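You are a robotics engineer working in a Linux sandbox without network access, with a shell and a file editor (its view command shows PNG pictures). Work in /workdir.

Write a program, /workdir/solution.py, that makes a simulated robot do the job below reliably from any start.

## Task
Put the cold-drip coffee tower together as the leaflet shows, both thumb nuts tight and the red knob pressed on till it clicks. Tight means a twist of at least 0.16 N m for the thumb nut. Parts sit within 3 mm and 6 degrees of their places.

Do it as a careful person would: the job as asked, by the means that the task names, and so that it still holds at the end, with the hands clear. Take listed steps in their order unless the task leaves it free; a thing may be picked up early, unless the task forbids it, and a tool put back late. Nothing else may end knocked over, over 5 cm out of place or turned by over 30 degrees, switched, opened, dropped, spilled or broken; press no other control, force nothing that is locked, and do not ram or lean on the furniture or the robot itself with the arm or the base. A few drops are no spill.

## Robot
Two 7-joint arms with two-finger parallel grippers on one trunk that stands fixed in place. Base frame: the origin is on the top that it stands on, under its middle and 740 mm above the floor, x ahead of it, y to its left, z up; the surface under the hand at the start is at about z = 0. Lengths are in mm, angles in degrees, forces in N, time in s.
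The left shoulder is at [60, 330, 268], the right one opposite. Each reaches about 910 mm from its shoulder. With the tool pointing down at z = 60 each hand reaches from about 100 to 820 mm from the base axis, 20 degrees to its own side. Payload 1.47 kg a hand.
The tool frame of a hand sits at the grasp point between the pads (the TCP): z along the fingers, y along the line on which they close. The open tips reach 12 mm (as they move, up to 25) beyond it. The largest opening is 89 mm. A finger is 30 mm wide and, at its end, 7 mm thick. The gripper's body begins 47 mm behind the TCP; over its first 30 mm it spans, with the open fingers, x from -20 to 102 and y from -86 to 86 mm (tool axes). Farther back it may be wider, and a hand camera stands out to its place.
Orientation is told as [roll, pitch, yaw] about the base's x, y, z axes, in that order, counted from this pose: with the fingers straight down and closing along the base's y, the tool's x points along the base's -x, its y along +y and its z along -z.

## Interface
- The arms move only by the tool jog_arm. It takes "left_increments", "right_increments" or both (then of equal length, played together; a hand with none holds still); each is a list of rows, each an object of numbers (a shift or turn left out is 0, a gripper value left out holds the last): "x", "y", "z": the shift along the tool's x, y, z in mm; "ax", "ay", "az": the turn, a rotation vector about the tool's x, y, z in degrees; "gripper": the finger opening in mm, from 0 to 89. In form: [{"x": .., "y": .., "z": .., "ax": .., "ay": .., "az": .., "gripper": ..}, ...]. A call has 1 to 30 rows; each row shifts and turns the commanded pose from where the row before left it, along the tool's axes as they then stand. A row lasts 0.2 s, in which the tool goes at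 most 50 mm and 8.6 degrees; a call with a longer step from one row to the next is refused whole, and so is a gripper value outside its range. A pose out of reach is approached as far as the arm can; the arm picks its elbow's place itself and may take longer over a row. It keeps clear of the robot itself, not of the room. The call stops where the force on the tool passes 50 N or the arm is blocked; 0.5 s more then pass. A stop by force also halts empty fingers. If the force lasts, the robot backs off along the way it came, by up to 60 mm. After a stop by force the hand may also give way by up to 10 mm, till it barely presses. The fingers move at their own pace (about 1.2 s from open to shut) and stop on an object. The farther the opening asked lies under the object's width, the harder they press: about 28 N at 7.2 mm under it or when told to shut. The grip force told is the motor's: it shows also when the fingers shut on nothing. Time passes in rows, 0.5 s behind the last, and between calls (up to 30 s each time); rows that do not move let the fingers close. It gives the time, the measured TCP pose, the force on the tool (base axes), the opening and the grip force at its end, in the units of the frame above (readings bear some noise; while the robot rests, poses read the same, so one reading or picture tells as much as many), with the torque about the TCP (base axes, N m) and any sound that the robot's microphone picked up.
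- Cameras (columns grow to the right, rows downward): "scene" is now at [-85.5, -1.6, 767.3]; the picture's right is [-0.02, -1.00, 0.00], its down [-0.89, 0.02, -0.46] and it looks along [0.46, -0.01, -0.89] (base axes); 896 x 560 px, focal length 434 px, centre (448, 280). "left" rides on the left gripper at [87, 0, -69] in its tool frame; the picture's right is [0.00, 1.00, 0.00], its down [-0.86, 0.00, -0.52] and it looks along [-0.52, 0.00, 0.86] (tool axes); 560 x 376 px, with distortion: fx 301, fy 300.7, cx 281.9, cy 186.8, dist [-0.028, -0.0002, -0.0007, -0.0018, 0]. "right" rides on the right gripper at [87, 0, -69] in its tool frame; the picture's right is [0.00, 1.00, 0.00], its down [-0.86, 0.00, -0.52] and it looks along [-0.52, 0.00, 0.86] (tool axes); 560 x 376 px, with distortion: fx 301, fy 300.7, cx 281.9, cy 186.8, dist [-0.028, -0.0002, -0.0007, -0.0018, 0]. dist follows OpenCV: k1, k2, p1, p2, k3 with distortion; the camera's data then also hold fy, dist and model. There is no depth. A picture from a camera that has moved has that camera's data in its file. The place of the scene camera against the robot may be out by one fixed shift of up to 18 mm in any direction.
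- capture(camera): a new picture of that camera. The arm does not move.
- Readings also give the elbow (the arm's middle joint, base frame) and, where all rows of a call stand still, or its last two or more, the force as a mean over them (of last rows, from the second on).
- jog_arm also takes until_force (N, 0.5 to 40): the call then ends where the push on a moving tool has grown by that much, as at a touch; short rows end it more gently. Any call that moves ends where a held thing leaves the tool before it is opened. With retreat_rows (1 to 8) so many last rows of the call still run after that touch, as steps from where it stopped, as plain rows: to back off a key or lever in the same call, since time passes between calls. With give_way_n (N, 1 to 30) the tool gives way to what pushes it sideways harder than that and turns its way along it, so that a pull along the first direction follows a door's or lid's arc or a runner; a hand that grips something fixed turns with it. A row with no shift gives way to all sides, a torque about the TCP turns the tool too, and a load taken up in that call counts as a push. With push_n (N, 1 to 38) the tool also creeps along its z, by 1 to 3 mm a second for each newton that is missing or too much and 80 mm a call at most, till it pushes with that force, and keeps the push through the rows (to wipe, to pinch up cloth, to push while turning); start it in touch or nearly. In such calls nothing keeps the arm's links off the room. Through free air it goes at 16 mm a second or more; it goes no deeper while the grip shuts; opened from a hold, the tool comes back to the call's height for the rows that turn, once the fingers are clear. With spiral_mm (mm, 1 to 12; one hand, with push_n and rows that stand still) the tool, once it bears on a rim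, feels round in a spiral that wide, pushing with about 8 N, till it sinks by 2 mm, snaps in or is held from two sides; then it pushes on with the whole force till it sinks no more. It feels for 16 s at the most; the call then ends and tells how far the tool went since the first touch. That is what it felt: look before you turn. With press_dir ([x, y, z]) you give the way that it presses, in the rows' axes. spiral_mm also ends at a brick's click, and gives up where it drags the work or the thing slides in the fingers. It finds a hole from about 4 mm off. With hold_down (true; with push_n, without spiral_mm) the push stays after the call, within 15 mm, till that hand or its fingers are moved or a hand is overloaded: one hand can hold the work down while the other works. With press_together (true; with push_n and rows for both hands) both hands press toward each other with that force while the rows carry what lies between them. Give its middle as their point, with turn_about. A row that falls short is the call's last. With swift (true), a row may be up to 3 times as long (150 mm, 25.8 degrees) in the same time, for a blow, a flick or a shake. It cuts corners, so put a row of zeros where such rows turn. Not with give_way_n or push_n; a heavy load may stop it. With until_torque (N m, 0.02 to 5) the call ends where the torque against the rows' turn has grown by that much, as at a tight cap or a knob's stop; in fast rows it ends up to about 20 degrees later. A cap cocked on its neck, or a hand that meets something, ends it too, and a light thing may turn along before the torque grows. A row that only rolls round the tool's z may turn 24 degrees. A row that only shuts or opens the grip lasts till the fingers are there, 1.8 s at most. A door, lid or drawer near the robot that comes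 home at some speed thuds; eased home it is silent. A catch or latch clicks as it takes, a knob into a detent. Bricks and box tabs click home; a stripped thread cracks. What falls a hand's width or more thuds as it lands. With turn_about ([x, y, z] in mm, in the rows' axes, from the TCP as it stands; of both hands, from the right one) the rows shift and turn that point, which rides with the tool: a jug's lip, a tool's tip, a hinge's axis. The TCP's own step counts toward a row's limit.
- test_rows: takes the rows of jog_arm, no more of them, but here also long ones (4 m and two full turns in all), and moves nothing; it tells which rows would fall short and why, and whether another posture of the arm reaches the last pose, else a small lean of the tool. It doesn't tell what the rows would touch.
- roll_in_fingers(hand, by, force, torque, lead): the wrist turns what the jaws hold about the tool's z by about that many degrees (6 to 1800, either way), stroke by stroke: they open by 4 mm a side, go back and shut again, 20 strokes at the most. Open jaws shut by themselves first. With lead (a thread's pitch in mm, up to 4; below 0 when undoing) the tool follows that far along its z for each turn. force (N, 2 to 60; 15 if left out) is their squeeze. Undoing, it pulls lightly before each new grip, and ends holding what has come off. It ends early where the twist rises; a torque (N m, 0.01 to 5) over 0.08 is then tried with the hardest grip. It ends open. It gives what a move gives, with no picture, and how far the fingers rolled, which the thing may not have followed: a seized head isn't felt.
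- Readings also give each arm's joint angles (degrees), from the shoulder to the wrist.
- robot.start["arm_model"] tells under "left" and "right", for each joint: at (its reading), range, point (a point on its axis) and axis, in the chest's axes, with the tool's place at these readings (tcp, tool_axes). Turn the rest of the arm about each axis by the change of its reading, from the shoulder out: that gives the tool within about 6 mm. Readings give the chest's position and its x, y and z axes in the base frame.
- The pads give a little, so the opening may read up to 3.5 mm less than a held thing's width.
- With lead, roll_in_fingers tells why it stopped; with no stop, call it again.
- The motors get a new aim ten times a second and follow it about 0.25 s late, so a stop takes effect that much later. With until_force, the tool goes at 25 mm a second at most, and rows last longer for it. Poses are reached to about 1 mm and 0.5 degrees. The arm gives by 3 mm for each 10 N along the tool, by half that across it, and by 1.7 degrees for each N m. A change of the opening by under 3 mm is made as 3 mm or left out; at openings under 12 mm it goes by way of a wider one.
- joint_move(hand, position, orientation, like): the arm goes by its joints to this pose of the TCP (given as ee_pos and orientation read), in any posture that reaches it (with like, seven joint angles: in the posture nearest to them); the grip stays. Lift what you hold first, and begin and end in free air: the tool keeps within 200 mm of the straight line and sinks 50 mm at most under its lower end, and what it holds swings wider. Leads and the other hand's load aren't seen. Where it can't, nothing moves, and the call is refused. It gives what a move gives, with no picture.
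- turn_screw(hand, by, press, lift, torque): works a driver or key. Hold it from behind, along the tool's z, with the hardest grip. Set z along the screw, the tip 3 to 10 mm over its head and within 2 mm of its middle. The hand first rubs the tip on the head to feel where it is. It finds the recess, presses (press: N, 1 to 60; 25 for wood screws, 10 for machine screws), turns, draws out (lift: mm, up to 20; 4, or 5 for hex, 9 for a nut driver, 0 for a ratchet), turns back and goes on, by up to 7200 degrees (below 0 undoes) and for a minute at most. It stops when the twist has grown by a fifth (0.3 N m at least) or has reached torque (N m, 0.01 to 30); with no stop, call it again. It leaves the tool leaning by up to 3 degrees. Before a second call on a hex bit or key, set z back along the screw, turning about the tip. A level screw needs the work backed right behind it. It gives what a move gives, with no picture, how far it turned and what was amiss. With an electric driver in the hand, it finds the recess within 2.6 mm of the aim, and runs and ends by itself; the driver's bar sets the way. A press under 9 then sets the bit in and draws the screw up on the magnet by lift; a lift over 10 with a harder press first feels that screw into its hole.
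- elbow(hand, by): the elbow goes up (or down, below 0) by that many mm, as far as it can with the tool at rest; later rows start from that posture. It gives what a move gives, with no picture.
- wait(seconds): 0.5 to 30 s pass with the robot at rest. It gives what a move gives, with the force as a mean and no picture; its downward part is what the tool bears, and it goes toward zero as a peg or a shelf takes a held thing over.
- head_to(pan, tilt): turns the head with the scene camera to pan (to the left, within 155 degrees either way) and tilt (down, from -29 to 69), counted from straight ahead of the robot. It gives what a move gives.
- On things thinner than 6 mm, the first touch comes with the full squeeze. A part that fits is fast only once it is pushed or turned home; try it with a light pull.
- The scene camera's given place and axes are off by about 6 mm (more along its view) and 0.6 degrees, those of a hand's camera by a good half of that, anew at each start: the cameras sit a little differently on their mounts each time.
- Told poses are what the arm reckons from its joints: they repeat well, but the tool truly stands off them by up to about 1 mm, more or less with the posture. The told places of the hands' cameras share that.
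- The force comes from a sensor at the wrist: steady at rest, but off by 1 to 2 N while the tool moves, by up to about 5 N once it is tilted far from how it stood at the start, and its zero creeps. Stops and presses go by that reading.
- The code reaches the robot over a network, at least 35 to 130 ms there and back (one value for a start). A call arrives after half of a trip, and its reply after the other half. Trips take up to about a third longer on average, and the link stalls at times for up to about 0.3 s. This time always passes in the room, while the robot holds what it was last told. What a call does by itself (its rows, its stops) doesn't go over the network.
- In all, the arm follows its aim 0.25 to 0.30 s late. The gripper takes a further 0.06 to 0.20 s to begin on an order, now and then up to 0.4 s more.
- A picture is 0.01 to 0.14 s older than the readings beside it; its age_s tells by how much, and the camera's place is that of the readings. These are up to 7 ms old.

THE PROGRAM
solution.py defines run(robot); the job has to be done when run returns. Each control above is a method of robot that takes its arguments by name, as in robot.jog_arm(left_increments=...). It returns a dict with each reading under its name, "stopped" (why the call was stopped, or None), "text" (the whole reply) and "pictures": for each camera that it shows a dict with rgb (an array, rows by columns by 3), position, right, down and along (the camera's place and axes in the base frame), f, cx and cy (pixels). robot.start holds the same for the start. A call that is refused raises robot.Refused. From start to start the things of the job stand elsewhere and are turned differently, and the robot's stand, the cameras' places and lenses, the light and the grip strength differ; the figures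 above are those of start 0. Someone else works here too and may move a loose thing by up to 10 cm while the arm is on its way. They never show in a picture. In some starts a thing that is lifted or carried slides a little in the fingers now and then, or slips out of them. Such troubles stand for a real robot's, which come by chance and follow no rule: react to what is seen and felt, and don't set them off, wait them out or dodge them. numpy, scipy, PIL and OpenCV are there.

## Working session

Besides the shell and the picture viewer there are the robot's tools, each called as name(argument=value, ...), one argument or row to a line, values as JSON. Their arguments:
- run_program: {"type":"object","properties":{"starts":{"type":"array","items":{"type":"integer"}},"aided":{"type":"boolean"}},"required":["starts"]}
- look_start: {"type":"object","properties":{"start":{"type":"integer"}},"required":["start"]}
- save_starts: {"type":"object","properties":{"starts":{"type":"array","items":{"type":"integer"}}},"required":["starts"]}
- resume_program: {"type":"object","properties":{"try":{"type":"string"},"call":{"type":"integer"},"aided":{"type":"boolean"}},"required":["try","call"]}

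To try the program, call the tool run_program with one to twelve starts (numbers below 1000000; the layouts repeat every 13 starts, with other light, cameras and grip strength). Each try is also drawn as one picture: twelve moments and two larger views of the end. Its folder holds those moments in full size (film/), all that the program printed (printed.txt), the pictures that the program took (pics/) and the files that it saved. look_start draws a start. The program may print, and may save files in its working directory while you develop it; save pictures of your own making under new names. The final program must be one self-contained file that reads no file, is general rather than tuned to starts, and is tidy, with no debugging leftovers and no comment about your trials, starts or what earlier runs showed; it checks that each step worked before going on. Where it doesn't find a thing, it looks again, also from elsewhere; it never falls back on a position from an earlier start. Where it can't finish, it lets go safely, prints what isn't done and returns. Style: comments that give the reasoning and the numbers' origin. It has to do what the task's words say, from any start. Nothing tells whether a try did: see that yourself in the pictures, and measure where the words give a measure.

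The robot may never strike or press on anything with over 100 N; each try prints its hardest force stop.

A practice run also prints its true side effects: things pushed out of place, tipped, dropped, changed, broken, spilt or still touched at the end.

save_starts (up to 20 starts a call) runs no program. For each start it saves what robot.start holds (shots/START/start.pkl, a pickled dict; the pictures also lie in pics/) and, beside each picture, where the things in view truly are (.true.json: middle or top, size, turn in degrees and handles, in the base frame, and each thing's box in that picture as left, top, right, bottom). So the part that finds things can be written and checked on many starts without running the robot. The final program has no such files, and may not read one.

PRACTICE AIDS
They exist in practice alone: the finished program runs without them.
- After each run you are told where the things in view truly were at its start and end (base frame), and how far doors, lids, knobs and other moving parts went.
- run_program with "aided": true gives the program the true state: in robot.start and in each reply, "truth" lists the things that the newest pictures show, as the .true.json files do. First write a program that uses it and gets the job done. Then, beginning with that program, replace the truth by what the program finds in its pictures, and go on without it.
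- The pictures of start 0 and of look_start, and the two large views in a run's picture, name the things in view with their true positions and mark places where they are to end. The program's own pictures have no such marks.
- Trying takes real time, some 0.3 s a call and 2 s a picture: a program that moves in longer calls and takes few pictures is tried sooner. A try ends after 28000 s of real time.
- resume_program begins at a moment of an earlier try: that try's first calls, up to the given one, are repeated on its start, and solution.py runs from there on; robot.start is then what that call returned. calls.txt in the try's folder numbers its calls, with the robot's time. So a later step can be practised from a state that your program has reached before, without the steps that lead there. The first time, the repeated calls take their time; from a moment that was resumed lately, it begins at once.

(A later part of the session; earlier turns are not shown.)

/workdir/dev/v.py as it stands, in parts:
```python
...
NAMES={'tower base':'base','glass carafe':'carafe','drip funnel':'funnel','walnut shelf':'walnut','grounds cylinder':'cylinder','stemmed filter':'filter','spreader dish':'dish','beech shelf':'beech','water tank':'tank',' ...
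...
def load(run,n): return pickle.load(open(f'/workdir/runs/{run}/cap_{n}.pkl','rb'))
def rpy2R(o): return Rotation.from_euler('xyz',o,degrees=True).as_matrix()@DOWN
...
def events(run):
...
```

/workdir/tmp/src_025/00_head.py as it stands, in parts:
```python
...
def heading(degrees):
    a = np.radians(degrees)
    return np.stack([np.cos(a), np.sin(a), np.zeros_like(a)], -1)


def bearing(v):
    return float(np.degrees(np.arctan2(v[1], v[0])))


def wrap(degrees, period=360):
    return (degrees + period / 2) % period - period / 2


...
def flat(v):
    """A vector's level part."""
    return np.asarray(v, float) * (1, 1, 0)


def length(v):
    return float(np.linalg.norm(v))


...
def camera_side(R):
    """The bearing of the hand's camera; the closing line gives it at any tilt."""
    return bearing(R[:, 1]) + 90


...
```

```bash
cd /workdir; cat src/00_head.py src/80_build.py
```

```text
"""Assembles the cold-drip coffee tower in the leaflet's order.

The parts are known by colour and shape. The cameras are trued on the tower's
base; then each part is found on the table, gripped from a side that leaves
room, and lined up over its seat from a picture that shows both. It is lowered
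by feel, and looked at once more. The nuts are turned till the wrist feels the
torque, and the knob is pressed till the microphone hears it snap.

Whenever a check fails, the hands are freed and the table is looked over again;
a part that was moved or has fallen is found, stood up if need be, and taken anew.

Lengths are in mm, angles in degrees, places in the robot's base frame.
"""

import collections
import contextlib
import functools
import itertools

import cv2
import numpy as np
from scipy.spatial import ConvexHull
from scipy.spatial.transform import Rotation

UP = np.array([0.0, 0.0, 1.0])
DOWN = np.diag([-1.0, 1.0, -1.0])  # the tool's axes at roll = pitch = yaw = 0
SEE_THROUGH = ("glass", "blue")
BLIND = ("nut", "knob")  # small parts with a blind hole in the foot, which hides the pin that they go on


def heading(degrees):
    a = np.radians(degrees)
    return np.stack([np.cos(a), np.sin(a), np.zeros_like(a)], -1)


def bearing(v):
    return float(np.degrees(np.arctan2(v[1], v[0])))


def wrap(degrees, period=360):
    return (degrees + period / 2) % period - period / 2


def turn(vector):
    """The rotation matrix of a rotation vector in degrees."""
    return cv2.Rodrigues(np.radians(np.asarray(vector, float)))[0]


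def turn_z(degrees):
    return turn(UP * degrees)


def turn_vector(R):
    return Rotation.from_matrix(R).as_rotvec(degrees=True)


def righting(axis):
    """The shortest turn that stands an axis upright."""
    across = np.cross(axis, UP)
    return turn(unit(across) * np.degrees(np.arctan2(length(across), axis[2])))


def unit(v):
    return v / np.maximum(np.linalg.norm(v, axis=-1, keepdims=True), 1e-9)


def flat(v):
    """A vector's level part."""
    return np.asarray(v, float) * (1, 1, 0)


def length(v):
    return float(np.linalg.norm(v))


def first(row):
    return row[0]


def tool_axes(camera, tilt=0.0):
    """The tool's axes with the fingers down and the camera on the side of that
    bearing; `tilt` swings the fingertips toward the camera's side."""
    return turn_z(camera + 180) @ DOWN @ turn((0, tilt, 0))


def camera_side(R):
    """The bearing of the hand's camera; the closing line gives it at any tilt."""
    return bearing(R[:, 1]) + 90


class Trouble(Exception):
    """Something did not go as planned."""


class Refusal(Trouble):
    """A move can't be made; the hand has touched nothing."""


# ---------------------------------------------------------------- building

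NUT_DOWN = 206.0  # mm; the foot of a nut that bears on the beech shelf
STROKE = 138.0  # degrees that the wrist turns to either side of its middle


class Builder(Handler):
    """Sets held parts into the tower, tightens the nuts and presses the knob on."""

    def find_tower(self, view, but=()):
        """Looks where the base is, unless the shelves and the hand hide nearly all of it."""
        base, others = self.base.moved(self.base.p), self.things(self.base) + list(but)
        if len(model_edges(base, view, others)[0]) < 25:
            return
        found, = fit([(base, (3, 3, 0.3, 0.1, 0.1, 1))], [view], others, reaches=(6, 4, 3, 2, 2))
        if found < 0.33:
            base = self.base.moved(self.base.p)
            found = fit_near(base, (8, 8, 0.3, 0.1, 0.1, 3), [view], others)
        note("tower", found, base.p, base.yaw)
        if found < 0.27:
            raise Trouble("the tower doesn't show where it was")
        self.move_tower(base)

    def measure(self, step, arm, close=True):
        """Looks where the tower and the held part are, in one and the same
        picture, so that the errors of arm and camera fall out."""
        view = self.look(arm)
        self.find_in_hand(arm, view)
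        part = arm.held.carried_by(*arm.pose)
        self.find_tower(view, [part])
        onto = next(t for t in self.tower if t.kind == step.onto)
        if onto is not self.base and close:
            # The fit starts on the tower's axis each time, so that one which went astray isn't built on.
            onto.p[:2] = self.base.p[:2]
            before = onto.p
            spread = (1.5, 1.5, 0.2, 0.1, 0.1, 0 if onto.is_round else 0.3)
            seen, = fit([(onto, spread)], [view], self.things(onto) + [part], reaches=(7, 5, 3, 2, 2))
            note("onto", seen, onto.p - before)
            if seen < 0.25 and onto is self.tower[-1]:
                raise Trouble(f"the {onto.kind} has been knocked out of place")

    def line_up(self, arm, goal, above):
        """Brings the held part's foot to `above` mm over the goal, within half a millimetre.

        The motors take no step under 1 mm or half a degree, so the hand backs off
        by more than that and comes again, which lands anew to about 0.25 mm."""
        for attempt in range(6):
            part = arm.held.carried_by(*arm.pose)
            miss = goal.p + above * UP - part.p
            twist = 0.0 if part.is_round else wrap(goal.yaw - part.yaw, 180)
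            if length(miss[:2]) + POST_X * abs(np.radians(twist)) / 2 < 0.4 + 0.05 * attempt and abs(miss[2]) < 1.5:
                break
            gain = 1.0 if attempt == 0 else 0.6
            p, R = arm.aim[0] + gain * miss, turn_z(gain * twist) @ arm.aim[1]
            arm.move([(p + (2.5, 2.5, 4), turn_z(0 if part.is_round else 1.5) @ R), (p, R)], rest=2, touch=20)
        note("  line", attempt, miss, twist)

    def aim_at_seat(self, step, arm, camera, above, aside=0.0):
        """Measures anew and lines the held part up over its seat, `aside` mm toward the camera."""
        self.measure(step, arm)
        goal = self.seat_of(step)
        goal.p += aside * heading(camera)
        p, R = self.pose_for(arm, goal, camera)
        if arm.move([(p + above * UP, R)], step=5, rest=2, touch=12) and arm.pose[0][2] > p[2] + above + 4:
            raise Trouble(f"something is in the way of the {step.kind}")
        self.line_up(arm, goal, above)

    def ease_in(self, step, arm):
        """Pushes the held part down while the hand gives way to the chamfers, and gives how far it is over its seat."""
        arm.press(10, rows=20, give_way_n=1)
        note("eased", arm.held.carried_by(*arm.pose).p[2] - step.seat, arm.pose[0], arm.reading("force"))
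        return arm.held.carried_by(*arm.pose).p[2] - step.seat

    def lower(self, step, arm, force):
        """Lowers the held part till it bears with that force, and gives how far it is still over its seat."""
        return self.sink(arm, step.seat - (arm.pose[1] @ arm.held.p)[2], force)

    def insert(self, step, arm, camera):
        """Lowers the held part into its seat. Where it stands on a rim, the hand gives way
        to the chamfers, then feels round for the hole, then lifts it and looks again."""
        # A shelf rubs on both posts, and its chamfers have to shove the arm aside.
        force, above, before = 7 if arm.held.is_round else 12, step.entry + 4, np.inf
        for attempt in range(4):
            self.aim_at_seat(step, arm, camera, above)
            left = self.lower(step, arm, force)
            # Giving way lets the wrist turn too, which would jam a shelf on its posts.
            if left > 2 and arm.held.is_round:
                left = self.ease_in(step, arm)
            if left > 2:
                self.find_in_hand(arm, self.look(arm))
                left = self.lower(step, arm, force)
            if left > max(2, min(8, step.entry - 3)):
                arm.press(7, spiral_mm=3 + attempt)
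                left = self.lower(step, arm, force)
            # Well inside, or no deeper on the third try: it may be home and have slid in the fingers.
            if left < 2 or left < 8 and (left < step.entry - 8 or attempt > 1 and abs(left - before) < 1):
                return
            above, before = min(left + 6, step.entry + 4), left
            arm.shift(7 * UP)
        raise Trouble(f"the {step.kind} doesn't go into its seat")

    def slip_on(self, step, arm, camera):
        """Lowers a nut or the knob over its pin. A push on its rim would tip it in the fingers, so it
        is lifted and tried a little farther or nearer, which is what the camera judges least well."""
        for attempt, aside in enumerate((0, -1.2, 1.2, 0, -2.4, 2.4)):
            self.aim_at_seat(step, arm, camera, step.entry + 4, aside)
            left = self.lower(step, arm, 5)
            # A nut that stands under the post's flat top is on the chamfer, and will slide in.
            if step.kind == "nut" and left > 2.8 and (left < step.entry - 0.8 or attempt > 2):
                left = self.ease_in(step, arm)
            if abs(left) < 2.8:
                return
            arm.shift((step.entry + 10 - left) * UP, step=10)
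        raise Trouble(f"the {step.kind} doesn't go over its pin")

    def sits_right(self, part, step):
        """Whether a part is down in its seat and upright, within the 3 mm and 6 degrees that
        are asked. The seat then holds it sideways better than the camera can tell."""
        off = part.p - self.seat_of(step).p
        # A nut may be anywhere down its thread, which also sets it straight.
        lowest, lean = (NUT_DOWN - step.seat, 15) if step.kind == "nut" else (0, 4.5)
        return length(off[:2]) < 4.5 and lowest - 3 < off[2] < 2.4 and part.lean < lean

    def place(self, step, arm):
        """Brings the held part into the tower, lets go, and looks whether it sits right."""
        seat = self.seat_of(step)
        grasp = self.side_for_seat(seat, arm.grasp)
        note("place", grasp[2:], grasp.score)
        if not np.isfinite(grasp.score):
            raise Trouble(f"the hand has no room to bring the {step.kind} in")
        high = self.over_tower(seat)
        p, R = self.pose_for(arm, seat, grasp.camera)
        self.travel(arm, p + high * UP, R)
        self.measure(step, arm, close=False)
        p, R = self.pose_for(arm, self.seat_of(step), grasp.camera)
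        arm.go([(p + high * UP, R)])
        try:
            # A touch on the way down is left to the insertion, which lifts and looks again.
            arm.move([(p + (step.entry + 10) * UP, R)], step=5, touch=TOUCH)
            (self.slip_on if step.kind in BLIND else self.insert)(step, arm, grasp.camera)
            part = arm.let_go(grasp.opening)
            part.p[2] = seat.p[2]
            self.tower.append(part)
            # From 30 mm higher the part is in the middle of the picture.
            arm.shift(30 * UP, step=15)
            view = self.look(arm)
        finally:
            if not arm.held:
                arm.grip(grasp.opening)
            arm.move([(flat(arm.aim[0]) + (p[2] + high + 10) * UP, arm.aim[1])], step=15)
        self.find_tower(view)
        found = fit_near(part, (1.5, 1.5, 1, 1, 1, 0 if part.is_round else 1), [view], self.things(part))
        note("check", found, self.base.local(part.p), part.lean)
        if found < 0.35 or not self.sits_right(part, step):
            raise Trouble(f"the {step.kind} doesn't seem to sit right")

    def arms_for(self, spot):
        """The arm that is out already first, else the one that reaches the spot with more ease."""
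        return sorted(self.arms, key=lambda arm: (arm.is_parked, abs(length(flat(spot) - arm.shoulder) - 430)))

    def pull_up(self, arm, width):
        """Turns a nut that is down against the shelf, and tells whether the wrist felt 0.18 N m:
        the 0.16 that are asked and the reading's noise. The pads slip at about 0.25 N m,
        so turning on over two more of the nut's twelve corners can't strip the thread."""
        arm.order("wait", seconds=0.5)
        zero = arm.reading("wrist_torque")[2]
        arm.grip(width - 10)
        # Shutting on the corners twists the wrist by itself, and the stop counts from there.
        twist = arm.reading("wrist_torque")[2] - zero
        felt = arm.roll(150, step=5.2, torque=float(np.clip(0.18 - twist, 0.05, 0.4)))
        note("pull", twist, felt, arm.polar(*arm.pose)[2], arm.reading("force"), arm.reading("wrist_torque")[2] - zero)
        arm.roll(65, step=5)
        note("pulled", arm.reading("force"), arm.reading("wrist_torque")[2] - zero)
        return felt

    def tighten(self, step):
        """Runs a nut down in strokes of the wrist, and pulls it up past the torque that is asked."""
        nut = self.tower[-1]
        # The fingertips stay 5 mm over the shelf, and have the knurl at any height of the nut.
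        p = flat(self.seat_of(step).p) + (NUT_DOWN + 5 + tip_reach(step.width)) * UP
        for arm in self.arms_for(p):
            turns = [tool_axes(bearing(p - arm.shoulder) + twist) for twist in np.linspace(STROKE, -STROKE, 12)]
            if self.way_gap(arm, [(p, R) for R in turns], hand_points(step.width + 10), self.tower) > 3:
                break
        else:
            raise Trouble("no hand has room to turn the nut")
        R = turns[0]
        arm.grip(step.width + 10)
        self.travel(arm, p + 30 * UP, R)
        self.find_tower(self.look(arm))
        p[:2] = self.seat_of(step).p[:2]
        arm.go([(p + 30 * UP, R)])
        try:
            arm.go([(p + 4 * UP, R)], step=5, touch=TOUCH)
            down = False
            # The nut goes down in six turns, or eight strokes.
            for stroke in range(16):
                arm.move([(p + (2, 2, 4), R), (p, R)], rest=2)
                if not down:
                    arm.grip(step.width - 10)
                    if arm.opening < step.width - 3.5:
                        raise Trouble("the nut isn't on its post")
                    # The thread's lead is 1 mm a turn; running free, the nut takes under 0.05 N m.
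                    down = arm.roll(2 * STROKE, sink=2 * STROKE / 360, torque=0.1)
                    note("stroke", stroke, down, arm.polar(*arm.pose)[2], arm.pose[0] - p, arm.reading("force"), arm.reading("wrist_torque"))
                elif self.pull_up(arm, step.width):
                    break
                arm.grip(step.width + 10)
                arm.roll(arm.polar(*arm.pose)[2] - STROKE)
            else:
                raise Trouble("the nut doesn't come tight")
        finally:
            arm.grip(step.width + 10)
            arm.shift(30 * UP, step=10)
        view, nut.p = self.look(arm), flat(p) + NUT_DOWN * UP
        found, raised = (fit([(t, (1, 1, 0.5, 0.5, 0.5, 0))], [view], self.things(nut), reaches=(4, 3, 2, 2))[0]
                         for t in (nut, nut.moved(nut.p + 5 * UP)))
        note("nut", found, raised, self.base.local(nut.p))
        # One that stopped early may be cross-threaded, or was part of the way down already.
        if stroke < 6 and found <= raised:
            raise Trouble("the nut isn't down on the shelf")

    def press_on(self):
        """Presses on the knob with the shut fingers, harder and harder, till it clicks."""
        knob = self.tower[-1]
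        top = knob.p + (knob.height + tip_reach(0)) * UP
        for arm, twist in itertools.product(self.arms_for(top), (0, 45, -45, 90, -90)):
            R = tool_axes(bearing(top - arm.shoulder) + twist)
            if self.way_gap(arm, [(top + 5 * UP, R)], hand_points(0), [knob]) > 8:
                break
        else:
            raise Trouble("no hand has room over the knob")
        self.travel(arm, top + 30 * UP, R)
        arm.grip(0)
        try:
            for force in (18, 28, 38, None):
                arm.go([(top + 8 * UP, R)], step=5)
                arm.move([(top - 8 * UP, R)], step=1.5, touch=TOUCH)
                if force:
                    # Under load the arm drifts sideways; giving way spares the tower that.
                    arm.press(force, rows=12, give_way_n=3)
                else:
                    # Push fits take up to 45 N, more than can be asked for: this ends at the robot's own 50 N.
                    arm.shift(-32 * UP, step=1.2)
                note("press", force, arm.pose[0] - top, arm.reading("force"), self.link.sounds)
                if "snap" in self.link.sounds:
                    return
        finally:
            arm.go([(top + 40 * UP, R)], step=15)
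        raise Trouble("the knob doesn't click")
```

```bash
cd /workdir; cat src/90_job.py src/75_handle.py
```

```text
# ---------------------------------------------------------------- the whole job

class Job(Builder):
    """Follows the leaflet step by step, and takes stock anew whenever something goes wrong."""

    def __init__(self, robot):
        super().__init__(robot)
        self.done = 0  # steps that are finished
        self.at_tower = False  # whether the work in hand may have disturbed the tower

    def round_about(self, spot):
        """Slanting views of a spot from all round, as far as the hands get there."""
        views = []
        for (distance, tilt), arm in itertools.product(((260, -15), (340, -15), (300, 10)), self.arms_for(spot)):
            turns = [tool_axes(bearing(spot - arm.shoulder) + twist, tilt) for twist in (-130, -45, 45, 130)]
            arm.grip(89)
            views += self.look_from(arm, [(spot - R @ (arm.camera[0] + distance * arm.camera[1][2]), R) for R in turns])
            if len(views) >= 4:
                break
        return views[:5]

    def examine(self, kind, spot):
        """Looks for a fallen part round a spot, and enters it in the stock if it is there."""
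        step = STEPS[min(len(self.tower), len(STEPS)) - 1]
        seats = [self.seat_of(step)] if step.kind == kind and length(flat(spot - self.base.p)) < 150 else []
        for _ in range(2):
            views = self.round_about(spot)
            if len(views) < 2:
                return False
            score, part = locate(kind, views, self.things(), spot, [seat.moved(seat.p) for seat in seats])
            note("located", kind, spot, len(views), score, part.middle, part.lean)
            # Far from the spot it was only at the edge of the views.
            if score < 0.3 or length(part.middle - spot) < 70:
                break
            spot = part.middle
        # Chance edges give up to 0.55; only the faint glass parts score as low as that by right.
        if score < (0.45 if kind in ("carafe", "cylinder") else 0.6):
            return False
        if not part.is_round and part.lean > 90:
            part = flipped(part)
        if seats and self.sits_right(part, step):
            self.tower.append(part)
        elif part.lean < 6 and part.p[2] < 3:
            self.loose.append(Thing(kind, flat(part.p), bearing(righting(part.R[:, 2]) @ part.R[:, 0])))
        else:
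            self.loose.append(part)
        return True

    def find_fallen(self, kind, last):
        """Looks under where a part was last, then wherever on the table its colour shows."""
        if last:
            top = max(t.p[2] + t.height for t in self.tower[1:] or [Thing(kind, (0, 0, 0))])
            near = length(flat(last.middle - self.base.p)) < 110
            if near:
                self.unseen = [Thing("air", self.base.p, solids=[Solid("glass", 0, top + last.height, 40)])]
            found = self.examine(kind, flat(self.base.p) + top * UP if near else flat(last.middle) + 20 * UP)
            self.unseen = []
            if found:
                return True
        views = [view for more in self.rounds() for view in more]
        space = Space(kind, views, self.things(), (-100, -700, -3), (950, 700, 80), 6.0)
        # Off the table and round the arms' white flanges there is nothing to be had.
        flanges = np.min([thing.distance(space.grid) for thing in self.fixed[1:]], axis=0)
        space.colour[(depth_in(self.table, space.grid) < 0) | (flanges < 35)] = -1
        spots = []
        for part in space.poses(30):
            if all(length(part.middle - spot) > 100 for spot in spots):
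                spots.append(part.middle)
        return any(self.examine(kind, spot) for spot in spots[:3])

    def find_base(self):
        """Makes sure of the tower's place; it may have been pushed."""
        for arm in self.arms:
            self.park(arm)
        base, others = self.base.moved(self.base.p), self.things(self.base)
        found, = fit([(base, np.zeros(6))], [self.overview()], others, reaches=(2,))
        note("base", found)
        if found > 0.5:
            return
        # The scene camera only raises the doubt. The hands' cameras settle it, from well over the whole tower.
        views = [view for arm in self.arms for view in self.look_at_base(arm, ((70, 400, 0), (0, 400, 120), (0, 400, -120)))]
        seen = Map(views, base.p[:2], 220).best("base", self.fixed)[1]
        seen.R = turn_z(base.yaw + wrap(seen.yaw - base.yaw, 180))
        found, base = max(((fit([off_by(t, 8, 4)], views, others)[0], t) for t in (base, seen)), key=first)
        note("base anew", found, base.p, base.yaw)
        if found > 0.35:
            self.move_tower(base)

    def take_stock(self, troubles):
        """Frees the hands, and looks again at all that the trouble may have changed."""
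        for arm in self.arms:
            if not arm.is_parked:
                # Something is not as it was thought to be, so the hand feels its way up before it swings.
                arm.move(self.climb(arm, *arm.aim, 3), step=5, touch=2 * TOUCH)
            if arm.held:
                self.put_down(arm)
        slipped = [arm.lost for arm in self.arms if arm.lost]
        for arm in self.arms:
            arm.lost = None
        if slipped:
            self.fallen.update({part.kind: part for part in slipped})
            return
        self.find_base()
        top = self.tower[-1]
        is_fast = top is self.base or top.kind == "nut" and self.done == len(self.tower) - 1
        if self.at_tower and not is_fast:
            self.tower.pop()
            if not self.examine(top.kind, top.middle):
                self.fallen[top.kind] = top
            self.done = min(self.done, len(self.tower) - 1)
        # A part that has failed twice may not stand as it seems to.
        if self.wanted in self.loose and (troubles > 1 or not self.wanted.stands):
            self.loose.remove(self.wanted)
            self.fallen[self.wanted.kind] = self.wanted
        known = {thing.kind: thing for thing in self.loose}
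        self.survey()
        for kind in self.missing(step.kind for step in STEPS):
            self.fallen.setdefault(kind, known.get(kind))

    def advance(self, step):
        """Does the next thing toward a step, and tells whether the step is finished."""
        self.at_tower = False
        for kind, last in list(self.fallen.items()):
            self.find_fallen(kind, last)
            del self.fallen[kind]
        if len(self.tower) - 1 == self.done:
            self.link.sounds.clear()
            arm = self.fetch(step)
            if not arm:
                return False
            self.at_tower = True
            self.place(step, arm)
        self.at_tower = True
        if step.kind == "nut":
            self.tighten(step)
        if step.kind == "knob" and "snap" not in self.link.sounds:
            self.press_on()
        return True

    def prepare(self):
        """Gets its bearings, afresh if that fails. Tells whether it has them."""
        for _ in range(3):
            try:
                self.get_bearings()
                return True
            except Trouble as trouble:
                note("TROUBLE", trouble)
                print(f"Looking round: {trouble}.")
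        return False

    def build(self):
        """Goes through the steps; it gives up on one after six troubles or twelve grasps."""
        troubles, troubled = collections.Counter(), False
        while self.done < len(STEPS) and troubles[self.done] < 6 and sum(self.tried.values()) < 12:
            note("STEP", self.done, troubles[self.done])
            try:
                if troubled:
                    self.take_stock(troubles[self.done])
                    troubled = False
                if self.advance(STEPS[self.done]):
                    self.done += 1
                    self.tried.clear()
            except Trouble as trouble:
                note("TROUBLE", trouble, self.link.sounds)
                print(f"At the {STEPS[self.done].kind}: {trouble}.")
                troubles[self.done] += 1
                troubled = True

    def stand_clear(self):
        """Sets down what a hand still holds, if need be right under it, and parks both hands."""
        for arm in sorted(self.arms, key=lambda arm: arm.is_parked):
            with contextlib.suppress(Trouble):
                if arm.held:
                    self.put_down(arm)
            with contextlib.suppress(Trouble):
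                if arm.held:
                    arm.shift(-arm.pose[0][2] * UP, step=5, touch=TOUCH)
                    arm.let_go(arm.grasp.width + 12)
                    arm.shift(60 * UP, step=15)
            try:
                self.park(arm)
            except Trouble as trouble:
                print(f"Not parked: {trouble}.")


def run(robot):
    job = Job(robot)
    if job.prepare():
        job.build()
    job.stand_clear()
    left = [step.kind for step in STEPS[job.done:]]
    print(f"Not done: {', '.join(left)}." if left else "The tower is built, both nuts are tight and the knob has clicked.")


# ---------------------------------------------------------------- taking up and setting down

def between_pads(held):
    """A thing in the tool's frame as the shut fingers leave it: centred, with its y on their closing line."""
    axis = unit(held.R[:, 2] * (1, 0, 1))
    side = np.array([0, 1.0 if held.is_round else np.sign(held.R[1, 1]), 0])
    middle = held.middle * (1, 0, 1)
    return held.moved(middle - axis * held.height / 2, np.c_[np.cross(side, axis), side, axis])


class Handler(Planner):
    """Takes parts up, watches them in the fingers, and sets them down."""

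    def approach(self, thing, grasp):
        """Brings the open hand over a part and has a close look at it and its neighbours."""
        arm = grasp.arm
        self.travel(arm, *self.way_to(thing, grasp)[-1])
        arm.grip(grasp.opening)
        view = self.look(arm)
        views = [view, self.overview()]
        for other in self.loose + [self.base]:
            if other.kind != "leaflet" and self.is_gone(other, views):
                raise Trouble(f"the {other.kind} is no longer where it was")
        # A part that doesn't stand has just been seen from all round, which one view can't better.
        if thing.stands:
            found = fit_near(*off_by(thing, 8, 4), [view], self.things(thing))
            note("hover", found, thing.p, thing.yaw)
            if found < 0.35:
                raise Trouble(f"the {thing.kind} doesn't show where it was expected")
        for other in self.loose:
            if other is not thing and other.kind != "leaflet" and length(other.p - thing.p) < other.radius + 130:
                self.refine(other, [view])

    def lift_out(self, arm, top):
        """Lifts a part that is cocked in the tower; where it catches, levels it a little and goes on."""
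        for _ in range(6):
            if not arm.move([(flat(arm.aim[0]) + top * UP, arm.aim[1])], step=3, touch=7):
                return
            part = arm.held.carried_by(*arm.pose)
            swing = turn(turn_vector(righting(part.R[:, 2])) * min(1, 5 / max(part.lean, 1)))
            arm.move([(part.middle + swing @ (arm.aim[0] - part.middle), swing @ arm.aim[1])])
        raise Trouble(f"the {arm.held.kind} is caught in the tower")

    def pick(self, thing, grasp):
        arm = grasp.arm
        self.approach(thing, grasp)
        if not thing.is_round and thing.stands:
            grasp = grasp._replace(camera=grasp.camera + wrap(thing.yaw - grasp.camera, 180))
        way = self.way_to(thing, grasp)
        arm.go(way[-1:])
        try:
            # A touch in the last 3 mm is a fingertip on what the part lies on.
            if arm.move(way[-2::-1], step=5, touch=TOUCH) and length(arm.pose[0] - way[0][0]) > 3:
                raise Trouble(f"the hand met something on its way to the {thing.kind}")
            # 10 mm under the width gives the full 28 N.
            arm.grip(grasp.width - 10)
            # The pads give more on a round wall than on a thin stem.
            if not -min(3, grasp.width / 7) < arm.opening - grasp.width < 2:
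                raise Trouble(f"the fingers didn't close on the {thing.kind}")
            part = between_pads(thing.seen_from(*arm.pose)).carried_by(*arm.pose)
            spread = (3, 1, 0.4, 0.3, 0.3) if thing.stands else (3, 1, 3, 1, 5)
            found = fit_near(part, spread + (0 if part.is_round else 1,), [self.look(arm)], self.things(thing))
            arm.held, arm.grasp = part.seen_from(*arm.pose), grasp
            note("held", found, arm.held.p, upright_tilt(arm.held), arm.opening)
            self.loose.remove(thing)
            if self.is_on_tower(thing):
                self.lift_out(arm, way[-1][0][2])
            else:
                arm.move(way[1:], step=15)
        except Trouble:
            if arm.held:
                self.fallen[thing.kind] = arm.let_go(grasp.opening)
            arm.grip(grasp.opening)
            arm.move([pose for pose in way[1:] if pose[0][2] > arm.aim[0][2]], step=15)
            raise

    def pose_for(self, arm, goal, camera):
        """The tool's pose that stands the held part upright on the goal, the camera near that bearing."""
        R = righting(arm.pose[1] @ arm.held.R[:, 2]) @ arm.pose[1]
        swing = wrap(camera - camera_side(R))
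        if not arm.held.is_round:
            swing += wrap(goal.yaw - bearing(R @ arm.held.R[:, 0]) - swing, 180)
        R = turn_z(swing) @ R
        return goal.p - R @ arm.held.p, R

    def find_in_hand(self, arm, view):
        """Looks how the part lies in the fingers now. One picture hardly tells a slide down
        from a shift away, so a slide is believed only if it fits clearly better."""
        known = arm.held.carried_by(*arm.pose)
        yaw = 0 if known.is_round else 1
        # The part's y is the closing line, along which the fingers hold it fast.
        guesses = [(0, (1.2, 0.7, 0.3, 0.3, 0.3, yaw), (4, 3, 2, 2), 0.12),
                   (3, (1, 0.5, 1.5, 0.3, 0.3, yaw), (4, 3, 2, 2), 0.0),
                   (6.5, (1, 0.5, 1.5, 0.3, 0.3, yaw), (4, 3, 2, 2), 0.0),
                   (0, (4, 0.5, 4, 0.4, 3, yaw), (14, 10, 6, 4, 3, 2, 2), -0.04)]
        fits = []
        for slid, spread, reaches, credit in guesses:
            part = known.moved(known.p - slid * UP)
            fits.append((fit([(part, spread)], [view], self.things(), reaches=reaches)[0] + credit, part))
        found, part = max(fits, key=first)
        note("in hand", np.array([f for f, _ in fits]), (part.p - known.p) @ known.R, turn_vector(known.R.T @ part.R))
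        if found > 0.4:
            arm.held = part.seen_from(*arm.pose)

    def sink(self, arm, z, force):
        """Lowers the tool toward a height till the held part bears, and gives how far it is still over that."""
        touched = arm.shift(min(z - 7 - arm.pose[0][2], -4) * UP, step=1.5, touch=force)
        note("down", touched, arm.pose[0][2] - z, arm.pose[0], arm.reading("force"))
        return arm.pose[0][2] - z

    def put_down(self, arm, seat=None):
        """Stands the held part on the table, or the valve in its holder."""
        kind, righted = arm.held.kind, arm.held.carried_by(*arm.pose).is_toppled
        spot, grasp = self.plan_rest(arm, seat)
        note("rest", spot, grasp[2:], grasp.score, upright_tilt(arm.held))
        self.travel(arm, *way_out(kind, *rest_pose(arm.held, spot, grasp))[-1])
        view = self.look(arm)
        self.find_in_hand(arm, view)
        if spot[2]:
            holder = next(t for t in self.loose if t.kind == "holder")
            fit([off_by(holder, 3, 2)], [view], self.things(holder) + [arm.held.carried_by(*arm.pose)])
            spot = holder.world(SOCKET)
        if abs(upright_tilt(arm.held) - grasp.tilt) < 5:
            grasp = grasp._replace(tilt=upright_tilt(arm.held))
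        way = way_out(kind, *rest_pose(arm.held, spot, grasp))
        try:
            arm.move(way[:0:-1], step=5, touch=TOUCH)
            left = self.sink(arm, way[0][0][2], TOUCH)
            if left > 10 and spot[2]:
                arm.press(7, spiral_mm=5)
                left = self.sink(arm, way[0][0][2], TOUCH)
            if left > 12:
                raise Trouble(f"something is in the way of the {kind}")
            part = arm.let_go(grasp.opening)
            note("put down", part.p, part.lean)
            if righted or part.lean > 5:
                self.fallen[kind] = part
            else:
                self.loose.append(Thing(kind, flat(part.p) + spot[2] * UP, part.yaw))
        finally:
            if not arm.held:
                arm.grip(grasp.opening)
            arm.move([pose for pose in way[1:] if pose[0][2] > arm.aim[0][2]], step=15)

    def shove(self, thing):
        """Pushes a part that no hand can grip out into the open."""
        arm, way = self.plan_shove(thing)
        note("shove", thing.kind, arm.side, way[0][0], way[-1][0], camera_side(way[0][1]), way[0][1][:, 2])
        arm.grip(0)
        self.travel(arm, *way[4])
        self.loose.remove(thing)
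        self.fallen[thing.kind] = thing
        try:
            arm.go(way[3::-1], step=5, touch=TOUCH)
            # A loose part slides under 2 N; 8 N don't shift the tower.
            arm.move(way[5:], step=5, touch=2 * TOUCH)
            thing.p = thing.p + arm.aim[0] - way[0][0]
        finally:
            arm.shift(-4 * unit(way[-1][0] - way[0][0]))
            arm.shift(-75 * arm.aim[1][:, 2], step=5, touch=2 * TOUCH)

    def fetch(self, step):
        """Takes the next part up. Gives the arm if the part can go into the tower in that grip;
        else the part, or one that was in its way, has been brought into the open."""
        seat = self.seat_of(step)
        choice = [t for t in self.loose if t.kind == step.kind]
        if not choice:
            raise Trouble(f"the {step.kind} is nowhere to be seen")
        thing = min(choice, key=lambda t: length(t.p - seat.p))
        other = self.in_the_way(thing)
        plan = None if other else self.plan(thing, seat)
        if plan is None:
            other = other or self.blocker(thing)
            if other:
                thing, seat = other, None
            plan = self.plan(thing, seat) or self.plan(thing, seat, least=0.0)
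        self.wanted = thing
        if plan is None:
            self.tried[thing.kind] += 1
            self.shove(thing)
            return None
        grasp, direct = plan
        self.tried[thing.kind, grasp.arm, grasp.tilt] += 1
        note("plan", thing.kind, grasp.arm.side, grasp[2:], grasp.score, direct)
        self.pick(thing, grasp)
        if direct:
            return grasp.arm
        self.put_down(grasp.arm, seat)
        return None
```

```bash
cd /workdir; cat dev/v.py; cat dev/sum.py; cat > tmp/t9.py <<'E'
exec(open('/workdir/dev/v.py').read())
for r in sorted(glob.glob('/workdir/runs/02[0-5]*')):
    run=r.split('/')[-1]
    for i,ev,kind,l in events(run):
        if ev!='check' or i<0: continue
        d=pickle.load(open(r+'/look_%03d.pkl'%i,'rb')); k=d['tower'][-1][0]
        if k=='nut' or not d['truth'] or d['camera']=='scene': continue
        T={NAMES.get(t['name']):np.array(t['centre']) for t in d['truth']}
        if k not in T or 'base' not in T: continue
        off=flat(T[k]-T['base'])
        if 2.5<length(off)<6: print(run,i,k,off,T[k][2],l)
E
timeout 500 python3 tmp/t9.py; ls runs/025_start252 | head -20; ls runs | tail -30
```

```text
import glob,pickle,time,sys
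for _f in sorted(glob.glob('/workdir/src/*.py')): exec(compile(open(_f).read(),_f,'exec'))
np.set_printoptions(precision=2,suppress=True,linewidth=170)
NAMES={'tower base':'base','glass carafe':'carafe','drip funnel':'funnel','walnut shelf':'walnut','grounds cylinder':'cylinder','stemmed filter':'filter','spreader dish':'dish','beech shelf':'beech','water tank':'tank','drip valve':'valve','tank lid':'lid','thumb nut':'nut','valve knob':'knob','draining holder':'holder','leaflet':'leaflet'}
def truth_things(tr): return [Thing(NAMES[t['name']],[t['centre'][0],t['centre'][1],t['foot_top_z'][0]],t['yaw']) for t in tr if t['name'] in NAMES]
def load(run,n): return pickle.load(open(f'/workdir/runs/{run}/cap_{n}.pkl','rb'))
def rpy2R(o): return Rotation.from_euler('xyz',o,degrees=True).as_matrix()@DOWN
def hview(d,h):
    s=d['state']; return View(d['pictures'][h],[fingers(s[h+'_ee_pos'],rpy2R(s[h+'_orientation']),s[h+'_grip_width'])])
def overlay(view,things,S=3,box=None,reach=2):
    im=cv2.resize(view.rgb[:,:,::-1],None,fx=S,fy=S,interpolation=cv2.INTER_CUBIC)
    for t in things:
        pts,n,o,_=model_edges(t,view,[x for x in things if x is not t])
        for p in view.project(t.world(pts)): 
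            x,y=((p+.5)*S-.5).round().astype(int); im[y:y+1+(S>3),x:x+1+(S>3)]=(255,0,255)
    if box is not None: im=im[box[1]*S:box[3]*S,box[0]*S:box[2]*S]
    return im

def shape_rows(builders,theta):
    """d(edge offset)/d(theta) for the last fit; builders: kind -> f(theta dict) -> solids"""
    out=[]
    for view,thing,pts,owner,away,own,colours in LAST:
        J=np.zeros((len(pts),len(theta)))
        f=builders.get(thing.kind)
        for j,name in enumerate(theta):
            if name.startswith('bias_'): J[:,j]=colours==name[5:]; continue
            if f is None: continue
            A=f(theta,thing); B=f({**theta,name:theta[name]+1},thing); D=np.zeros_like(pts)
            for i,(a,b) in enumerate(zip(A,B)):
                m=owner==i
                if not m.any(): continue
                p=pts[m]; n=away[m]; sh=np.clip((p[:,2]-a.z0)/(a.z1-a.z0),0,1)
                d=n*((b.r0-a.r0)*(1-sh)+(b.r1-a.r1)*sh+np.abs(n[:,:2])@(b.half-a.half))[:,None]
                for (x,r),(x2,r2) in zip(a.holes,b.holes):
                    hm=np.abs(np.linalg.norm(p[:,:2]+n[:,:2]*r-a.at-(x,0),axis=1))<.05
                    d[hm]=-n[hm]*(r2-r)+(x2-x,0,0)
                d[:,2]+=(b.z0-a.z0)*(1-sh)+(b.z1-a.z1)*sh; d[:,:2]+=b.at-a.at
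                D[m]=d
            J[:,j]=np.einsum('ij,ij->i',own,D)
        out.append(J)
    return np.vstack(out)
def schur(J,cut=1.5):
    rows,e,w,_,spread,total=fit.last
    w=w*np.clip(1-(e/cut)**2,0,1)**2; A=rows*spread/1.5; J=J/1.5; e=e/1.5
    pr=np.divide(total,spread,out=np.zeros_like(total),where=spread>0)
    H=np.linalg.inv(A.T@(A*w[:,None])+np.eye(len(spread))); C=J.T@(A*w[:,None])
    return J.T@(J*w[:,None])-C@H@C.T, J.T@(w*e)-C@H@(A.T@(w*e)-pr)

import re,os
def note(*a): pass
class L: pass
def look(run,i):
    o=L(); d=pickle.load(open(f'/workdir/runs/{run}/look_{i:03d}.pkl','rb')); o.d=d; h=o.side=d['camera']; s=d['state']
    pic=dict(d['pic'],rgb=np.ascontiguousarray(cv2.imread(f'/workdir/runs/{run}/look_{i:03d}.png')[:,:,::-1]))
    o.tower=[Thing(k,p,R=R) for k,p,R in d['tower']]; o.loose=[Thing(k,p,R=R) for k,p,R in d['loose']]; o.held=None
    if h=='scene': o.view=View(pic); return o
    p,R=o.pose=np.array(s[h+'_ee_pos']),rpy2R(s[h+'_orientation']); r,dn,al=d['cam'][1]@R.T
    o.view=View(dict(pic,position=p+R@d['cam'][0],right=r,down=dn,along=al),[fingers(p,R,s[h+'_grip_width'])]); o.view.correct(d['mount']); o.mount=d['mount']
    if d['held']: k,hp,hR=d['held']; o.held=Thing(k,hp,R=hR).carried_by(p,R)
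    return o
def events(run):
    out=[]; kind=None
    for l in open(f'/workdir/runs/{run}/log.txt'):
        m=re.match(r'\d+ #(\d+) (\w+) (\w*)',l)
        if not m: continue
        if m[2]=='plan': kind=m[3]
        out.append((int(m[1]),m[2],kind,l))
    return out
"""one line of insertions per run, and the troubles"""
exec(open('/workdir/dev/v.py').read())
for run in sorted(glob.glob('/workdir/runs/%s*'%sys.argv[1])):
    run=run.split('/')[-1]; out=''; low=''
    for i,what,kind,l in events(run):
        w=l.split()
        if what=='place': out+=' | '+kind[:4]
        if what=='rest': out+=' | R'
        if what=='down': out+=' %.0f'%float(w[4])
        if what=='eased': out+=' e%.0f'%float(w[3])
        if what=='press': out+=' P'+w[3]
        if what=='TROUBLE': out+=' !'+w[0]
        if what in('hover','held','check') and float(w[3])<.5: low+=' %s:%s#%d %s'%(what,kind,i,w[3])
    print(run[-3:],out,'\n     low:',low)
021_start207 113 knob [3. 0. 0.] 285.0 1218 #113 check 0.85 [ -2.29  -0.92 277.15] 0.30

021_start219 68 dish [-1. -4.  0.] 165.0 570 #68 check 0.20 [  0.42   5.   150.23] 0.12

021_start219 87 dish [ 1. -4.  0.] 165.0 705 #87 check 0.24 [ -0.39   7.81 149.76] 3.50

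022_start223 54 filter [3. 0. 0.] 138.0 472 #54 check 0.88 [ -0.13  -2.25 102.06] 0.60

025_start253 104 lid [2. 2. 0.] 265.0 1213 #104 check 0.88 [  2.09   0.1  257.42] 1.01

025_start253 110 knob [2. 2. 0.] 285.0 1270 #110 check 0.87 [  0.93  -0.99 277.  ] 2.20

calls.txt
film
film.png
log.txt
look_000.pkl
look_000.png
look_001.pkl
look_001.png
look_002.pkl
look_002.png
look_003.pkl
look_003.png
look_004.pkl
look_004.png
look_005.pkl
look_005.png
look_006.pkl
look_006.png
look_007.pkl
look_007.png
021_start204
021_start207
021_start209
021_start218
021_start219
022_start221
022_start223
022_start224
022_start225
022_start226
022_start227
022_start228
022_start235
023_start224
024_start225
024_start227
024_start244
024_start245
024_start246
024_start247
024_start248
024_start249
025_start225
025_start250
025_start251
025_start252
025_start253
025_start254
025_start255
025_start256
```

```bash
cd /workdir; cat > tmp/t10.py <<'E'
exec(open('/workdir/dev/v.py').read())
D={}
for r in sorted(glob.glob('/workdir/runs/02[0-5]*')):
    run=r.split('/')[-1]
    for i,ev,kind,l in events(run):
        if ev!='check' or i<0: continue
        d=pickle.load(open(r+'/look_%03d.pkl'%i,'rb')); k=d['tower'][-1][0]
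        if k=='nut' or not d['truth'] or d['camera']=='scene': continue
        T={NAMES.get(t['name']):np.array(t['centre']) for t in d['truth']}
        if k not in T or 'base' not in T: continue
        R=rpy2R(d['state'][d['camera']+'_orientation']); c=camera_side(R)
        off=flat(T[k]-T['base'])
        if length(off)>3.5: continue
        b=[p for kk,p,RR in d['tower'] if kk=='base'][0]
        seen=d['tower'][-1][1]-b
        D.setdefault(k,[]).append(np.r_[off[:2],c,seen[:2],R[:,2]@heading(c),d['camera']=='left'])
pickle.dump(D,open('/workdir/tmp/offs.pkl','wb'))
for k,v in D.items():
    v=np.array(v); h=heading(v[:,2])[:,:2]; n=len(v)
    A=np.zeros((2*n,4)); A[:n,0]=h[:,0]; A[n:,0]=h[:,1]; A[:n,1]=-h[:,1]; A[n:,1]=h[:,0]; A[:n,2]=1; A[n:,3]=1
    y=np.r_[v[:,0],v[:,1]]; x,res,_,_=np.linalg.lstsq(A,y,rcond=None); s=np.sqrt(res[0]/(2*n-4))
    print('%-9s'%k,'along,across,x,y',x,'+-',s*np.sqrt(np.diag(np.linalg.inv(A.T@A))),'sd %.2f'%s,'cam mean %.0f sd %.0f'%(bearing(h.mean(0)),wrap(v[:,2]-bearing(h.mean(0))).std()))
E
timeout 550 python3 tmp/t10.py; cat src/10_shapes.py
```

```text
carafe    along,across,x,y [ 0.52  0.11 -0.1  -0.2 ] +- [0.13 0.13 0.13 0.13] sd 0.67 cam mean 30 sd 67
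funnel    along,across,x,y [ 0.85 -0.    0.13  0.16] +- [0.15 0.15 0.15 0.15] sd 0.79 cam mean 25 sd 77
walnut    along,across,x,y [ 0.2   0.04  0.22 -0.05] +- [0.09 0.09 0.09 0.09] sd 0.45 cam mean -38 sd 69
cylinder  along,across,x,y [ 0.65 -0.15 -0.12  0.62] +- [0.32 0.32 0.32 0.32] sd 0.88 cam mean -50 sd 31
filter    along,across,x,y [ 0.15 -0.97  1.13  0.32] +- [0.31 0.31 0.31 0.31] sd 0.82 cam mean -42 sd 30
dish      along,across,x,y [ 0.34  0.36  1.12 -0.84] +- [0.21 0.21 0.21 0.21] sd 0.84 cam mean 16 sd 46
beech     along,across,x,y [ 0.1  -0.12  0.23  0.05] +- [0.12 0.12 0.12 0.12] sd 0.62 cam mean -16 sd 74
tank      along,across,x,y [ 0.72 -0.13  0.14 -0.04] +- [0.13 0.13 0.13 0.13] sd 0.59 cam mean 20 sd 54
valve     along,across,x,y [ 0.89 -0.34  0.07 -0.13] +- [0.4 0.4 0.4 0.4] sd 0.78 cam mean 51 sd 22
lid       along,across,x,y [0.24 0.09 0.78 0.7 ] +- [0.2 0.2 0.2 0.2] sd 0.88 cam mean -4 sd 53
knob      along,across,x,y [0.03 0.16 1.04 0.64] +- [0.21 0.21 0.21 0.21] sd 0.85 cam mean 32 sd 47


# ---------------------------------------------------------------- shapes

class Solid:
    """An upright prism in its thing's frame: a rectangle of half sizes `half`
    grown by the radius r (r_top at the top), so a cylinder if half is zero.
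    `holes` are (x, radius) pairs on its long axis; one sees `through` some."""

    def __init__(self, colour, z0, z1, r, r_top=None, half=(0, 0), at=(0, 0), holes=(), through=False):
        self.colour, self.z0, self.z1, self.holes, self.through = colour, z0, z1, holes, through
        self.r0, self.r1 = r, r if r_top is None else r_top
        self.half, self.at = np.array(half, float), np.array(at, float)

    def distance(self, pts):
        """Signed distance of points from the surface, below 0 inside."""
        xy = pts[..., :2] - self.at
        z = pts[..., 2]
        q = np.abs(xy) - self.half
        side = np.linalg.norm(np.maximum(q, 0), axis=-1) + np.minimum(q.max(-1), 0)
        side = side - np.interp(z, (self.z0, self.z1), (self.r0, self.r1))
        for x, r in self.holes:
            side = np.maximum(side, r - np.hypot(xy[..., 0] - x, xy[..., 1]))
        lid = np.maximum(self.z0 - z, z - self.z1)
        outside = np.hypot(np.maximum(side, 0), np.maximum(lid, 0))
        return outside + np.minimum(np.maximum(side, lid), 0)

    def outline(self, top, step):
        """Points about `step` apart round the top or foot, and their outward normals."""
        r, z = (self.r1, self.z1) if top else (self.r0, self.z0)
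        n = max(2, int(r * np.pi / 2 / step + 0.5))
        signs = np.array([(1, 1), (-1, 1), (-1, -1), (1, -1), (1, 1)]) * self.half
        pts, normals = [], []
        for k in range(4):
            arc = heading(90 * (k + (np.arange(n) + 0.5) / n))
            m = int(np.linalg.norm(signs[k + 1] - signs[k]) / step)
            along = (np.arange(m)[:, None] + 0.5) / max(m, 1)
            side = np.tile(heading(90 * (k + 1)), (m, 1))
            core = np.vstack([np.tile(signs[k], (n, 1)), signs[k] + along * (signs[k + 1] - signs[k])])
            normals.append(np.vstack([arc, side]))
            pts.append(np.c_[core + self.at, np.full(n + m, z)] + r * normals[-1])
        return np.vstack(pts), np.vstack(normals)

    def hole_outline(self, hole, top, step):
        """Points round a hole's upper or lower rim, and their normals into the hole."""
        x, r = hole
        n = max(16, int(2 * np.pi * r / step))
        out = heading(360 * np.arange(n) / n)
        return np.r_[self.at + (x, 0), self.z1 if top else self.z0] + r * out, -out


def post(x):
    return [Solid("brass", 22.4, 24, 11.2, at=(x, 0)), Solid("brass", 24, 118.3, 7.75, at=(x, 0)),
            Solid("brass", 118.3, 195.5, 5.35, at=(x, 0)), Solid("brass", 195.5, 216.3, 2.93, at=(x, 0))]


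def board(colour, holes):
    """A shelf: 10 mm thick, but its outline is that of the 9.3 mm under the chamfer."""
    return [Solid(colour, 0, 9.3, 8, half=(67, 21), holes=holes, through=True)]


# The kit's sizes, measured in close views from the hand cameras. Every thing's
# frame has its origin under the middle of its foot, x along its length.
POST_X = 58.0
SHAPES = {
    "base": [Solid("black", 0, 22.4, 1, half=(84, 54), holes=[(0, 30)])] + post(-POST_X) + post(POST_X),
    "carafe": [Solid("glass", 0, 28.4, 29), Solid("green", 28.4, 34.9, 29.2, holes=[(0, 28.5)]),
               Solid("glass", 34.9, 41.3, 29.2), Solid("glass", 41.3, 51, 29.2, 22.3),
               Solid("glass", 51, 62, 22.5, holes=[(0, 19.7)])],
    "funnel": [Solid("black", 0, 7, 18.5), Solid("black", 7, 17, 24)],
    "walnut": board("brown", [(-POST_X, 6.1), (0, 21.9), (POST_X, 6.1)]),
    "cylinder": [Solid("glass", 0, 29.5, 21), Solid("red", 29.5, 39.7, 26, holes=[(0, 21)]),
                 Solid("glass", 39.7, 58, 21.2, holes=[(0, 18.8)])],
    "filter": [Solid("white", 0, 2, 17), Solid("white", 2, 72, 3)],
    "dish": [Solid("brass", 0, 6, 17, holes=[(0, 4.4)]), Solid("brass", 6, 15, 22.9, holes=[(0, 20)])],
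    "beech": board("beech", [(-POST_X, 3.6), (0, 14.8), (POST_X, 3.6)]),
    "nut": [Solid("brass", 0, 5, 7.7), Solid("brass", 5, 15.1, 11.6), Solid("brass", 15.1, 17.8, 8.5, 4.5)],
    "tank": [Solid("blue", 0, 19.5, 14), Solid("blue", 19.5, 78, 28.1, holes=[(0, 25.8)])],
    "valve": [Solid("brass", 0, 8, 3.5), Solid("brass", 8, 30, 7.3), Solid("brass", 30, 33, 12.4),
              Solid("brass", 33, 98, 4), Solid("brass", 98, 107.5, 2.45)],
    "lid": [Solid("brown", 0, 6.5, 24.4), Solid("brown", 6.5, 14.5, 28.1, holes=[(0, 4.7)])],
    "knob": [Solid("red", 0, 2.7, 7.3, 9.85), Solid("red", 2.7, 13.2, 9.85), Solid("red", 13.2, 16, 9.85, 7.1)],
    "holder": [Solid("beech", 0, 32, 2, half=(60, 28), holes=[(-25, 15)])],
    # The leaflet leans back on a prop; steps of a staircase stand for its slope, with 9 mm for the error of its place.
    "leaflet": [Solid("white", 22 * k, 22 * k + 22, 10, half=(209, 95 - 8 * k), at=(0, 8 * k)) for k in range(12)],
    # The robot's own camera mast: pedestal, plate and the pole that leans back.
    "mast": [Solid("black", 0, 50, 51), Solid("black", 50, 84, 38),
             Solid("black", 84, 101, 4, half=(85, 21), at=(-22, 0))]
            + [Solid("black", z, z + 100, 16, half=(12, 0), at=(7 - 0.2 * z, 0)) for z in range(101, 601, 100)],
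    # The flange and column under one of its shoulders.
    "column": [Solid("white", 0, 15, 64), Solid("white", 15, 200, 48), Solid("white", 200, 330, 70)],
}


class Thing:
    """A shape at a place: position `p` of its foot and rotation `R`."""

    def __init__(self, kind, p, yaw=0.0, R=None, solids=None):
        self.kind, self.p = kind, np.array(p, float)
        self.R = turn_z(yaw) if R is None else R
        self.solids = solids or SHAPES[kind]
        self.height = max(s.z1 for s in self.solids)
        self.is_round = not any(s.half.any() for s in self.solids)
        self.radius = max(np.linalg.norm(np.abs(s.at) + s.half) + max(s.r0, s.r1) for s in self.solids)

    @property
    def yaw(self):
        return bearing(self.R[:, 0])

    @property
    def middle(self):
        return self.p + self.R[:, 2] * self.height / 2

    @property
    def lean(self):
        """Degrees between its axis and the upright."""
        return float(np.degrees(np.arccos(np.clip(self.R[2, 2], -1, 1))))

    @property
    def is_toppled(self):
        """On its side or upside down; a shelf is alike from both sides, and is never taken for that."""
        return self.is_round and self.lean > 45

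    @property
    def stands(self):
        """Upright on the table, on a shelf that lies there, or in the holder."""
        return self.lean < 3 and self.p[2] < 12

    def world(self, pts):
        return np.asarray(pts, float) @ self.R.T + self.p

    def local(self, pts):
        return (np.asarray(pts, float) - self.p) @ self.R

    def moved(self, p, R=None):
        return Thing(self.kind, p, R=self.R if R is None else R, solids=self.solids)

    def seen_from(self, p, R):
        """The thing in the frame of a tool at that pose."""
        return self.moved((self.p - p) @ R, R.T @ self.R)

    def carried_by(self, p, R):
        """The reverse: a thing given in a tool's frame, with the tool at that pose."""
        return self.moved(p + R @ self.p, R @ self.R)

    def distance(self, pts, clear=False, exact=40):
        """Signed distance of world points, a lower bound beyond `exact` mm.
        With `clear`, glass counts as air."""
        local = self.local(pts)
        rough = np.maximum(np.hypot(local[..., 0], local[..., 1]) - self.radius, local[..., 2] - self.height)
        near = rough < exact
        if near.any():
            found = [s.distance(local[near]) for s in self.solids if not (clear and s.colour in SEE_THROUGH)]
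            rough[near] = np.min(found, axis=0) if found else exact
        return rough

    def rims(self):
        """World points round the top and foot of each of its solids."""
        return self.world(np.vstack([s.outline(top, 6)[0] for s in self.solids for top in (False, True)]))


def tip_reach(opening):
    """How far the fingertips stand beyond the TCP (found by touching the table)."""
    return float(np.interp(opening, (0, 15, 30, 45, 60, 75, 89), (24.4, 25.3, 25.0, 23.8, 21.1, 17.5, 12.6)))


def fingers(p, R, opening):
    """The two fingers of a hand at that pose, as a thing that hides others."""
    tip = tip_reach(opening)
    solids = []
    for side in (-1, 1):
        solids += [Solid("black", tip - 12, tip, 0.5, half=(15.5, 3.5), at=(0, side * (opening / 2 + 3.5))),
                   Solid("black", tip - 42, tip - 10, 0.5, half=(15.5, 7.5), at=(0, side * (opening / 2 + 7.5))),
                   Solid("black", -70, tip - 38, 0.5, half=(15.5, 18), at=(0, side * (opening / 2 + 20)))]
    return Thing("fingers", p, R=R, solids=solids)


def box(x, y, z):
    """Points 5 mm apart over the faces of a box, given as three (from, to) pairs."""
    ticks = [np.linspace(a, b, int(abs(b - a) / 5) + 2) for a, b in (x, y, z)]
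    pts = np.stack(np.meshgrid(*ticks), -1).reshape(-1, 3)
    return pts[((pts == pts.min(0)) | (pts == pts.max(0))).any(1)]


@functools.lru_cache(maxsize=None)
def hand_points(opening):
    """The hand's skin in its tool frame, as measured in the other hand's pictures."""
    tip, inner = tip_reach(opening), opening / 2
    knuckle = np.interp(opening, (0, 24, 58, 89), (56, 65, 79, 87))
    knuckle_z = tip - np.interp(opening, (0, 24, 58, 89), (62, 67, 74, 80))
    half = [box((-15.5, 15.5), (inner, inner + 7.5), (tip - 11, tip)),
            box((-16, 16), (inner, inner + 15), (tip - 45, tip - 10))]
    for share in np.linspace(0, 1, 9):
        y, z = inner + 17 + share * (knuckle - inner - 17), tip - 45 + share * (knuckle_z - tip + 45)
        half += [box((-8, 8), (y - 4, y), (z - 4, z + 3))]
    half += [box((-8, 8), (52, knuckle), (knuckle_z - 20, knuckle_z))]
    body = [box((-x, x), (-53, 53), z) for x, z in ((21, (-77, -47)), (30, (-105, -77)), (37, (-160, -105)))]
    camera = [box((-57, -30), (-18, 18), (-121, -79)), box((78, 114), (-14, 14), (-102, -66))]
    camera += [box((x, x + 4), (-6, 6), (0.62 * x - 152, 0.62 * x - 136)) for x in range(37, 80, 6)]
    return np.vstack(half + [pts * (1, -1, 1) for pts in half] + body + camera)
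```

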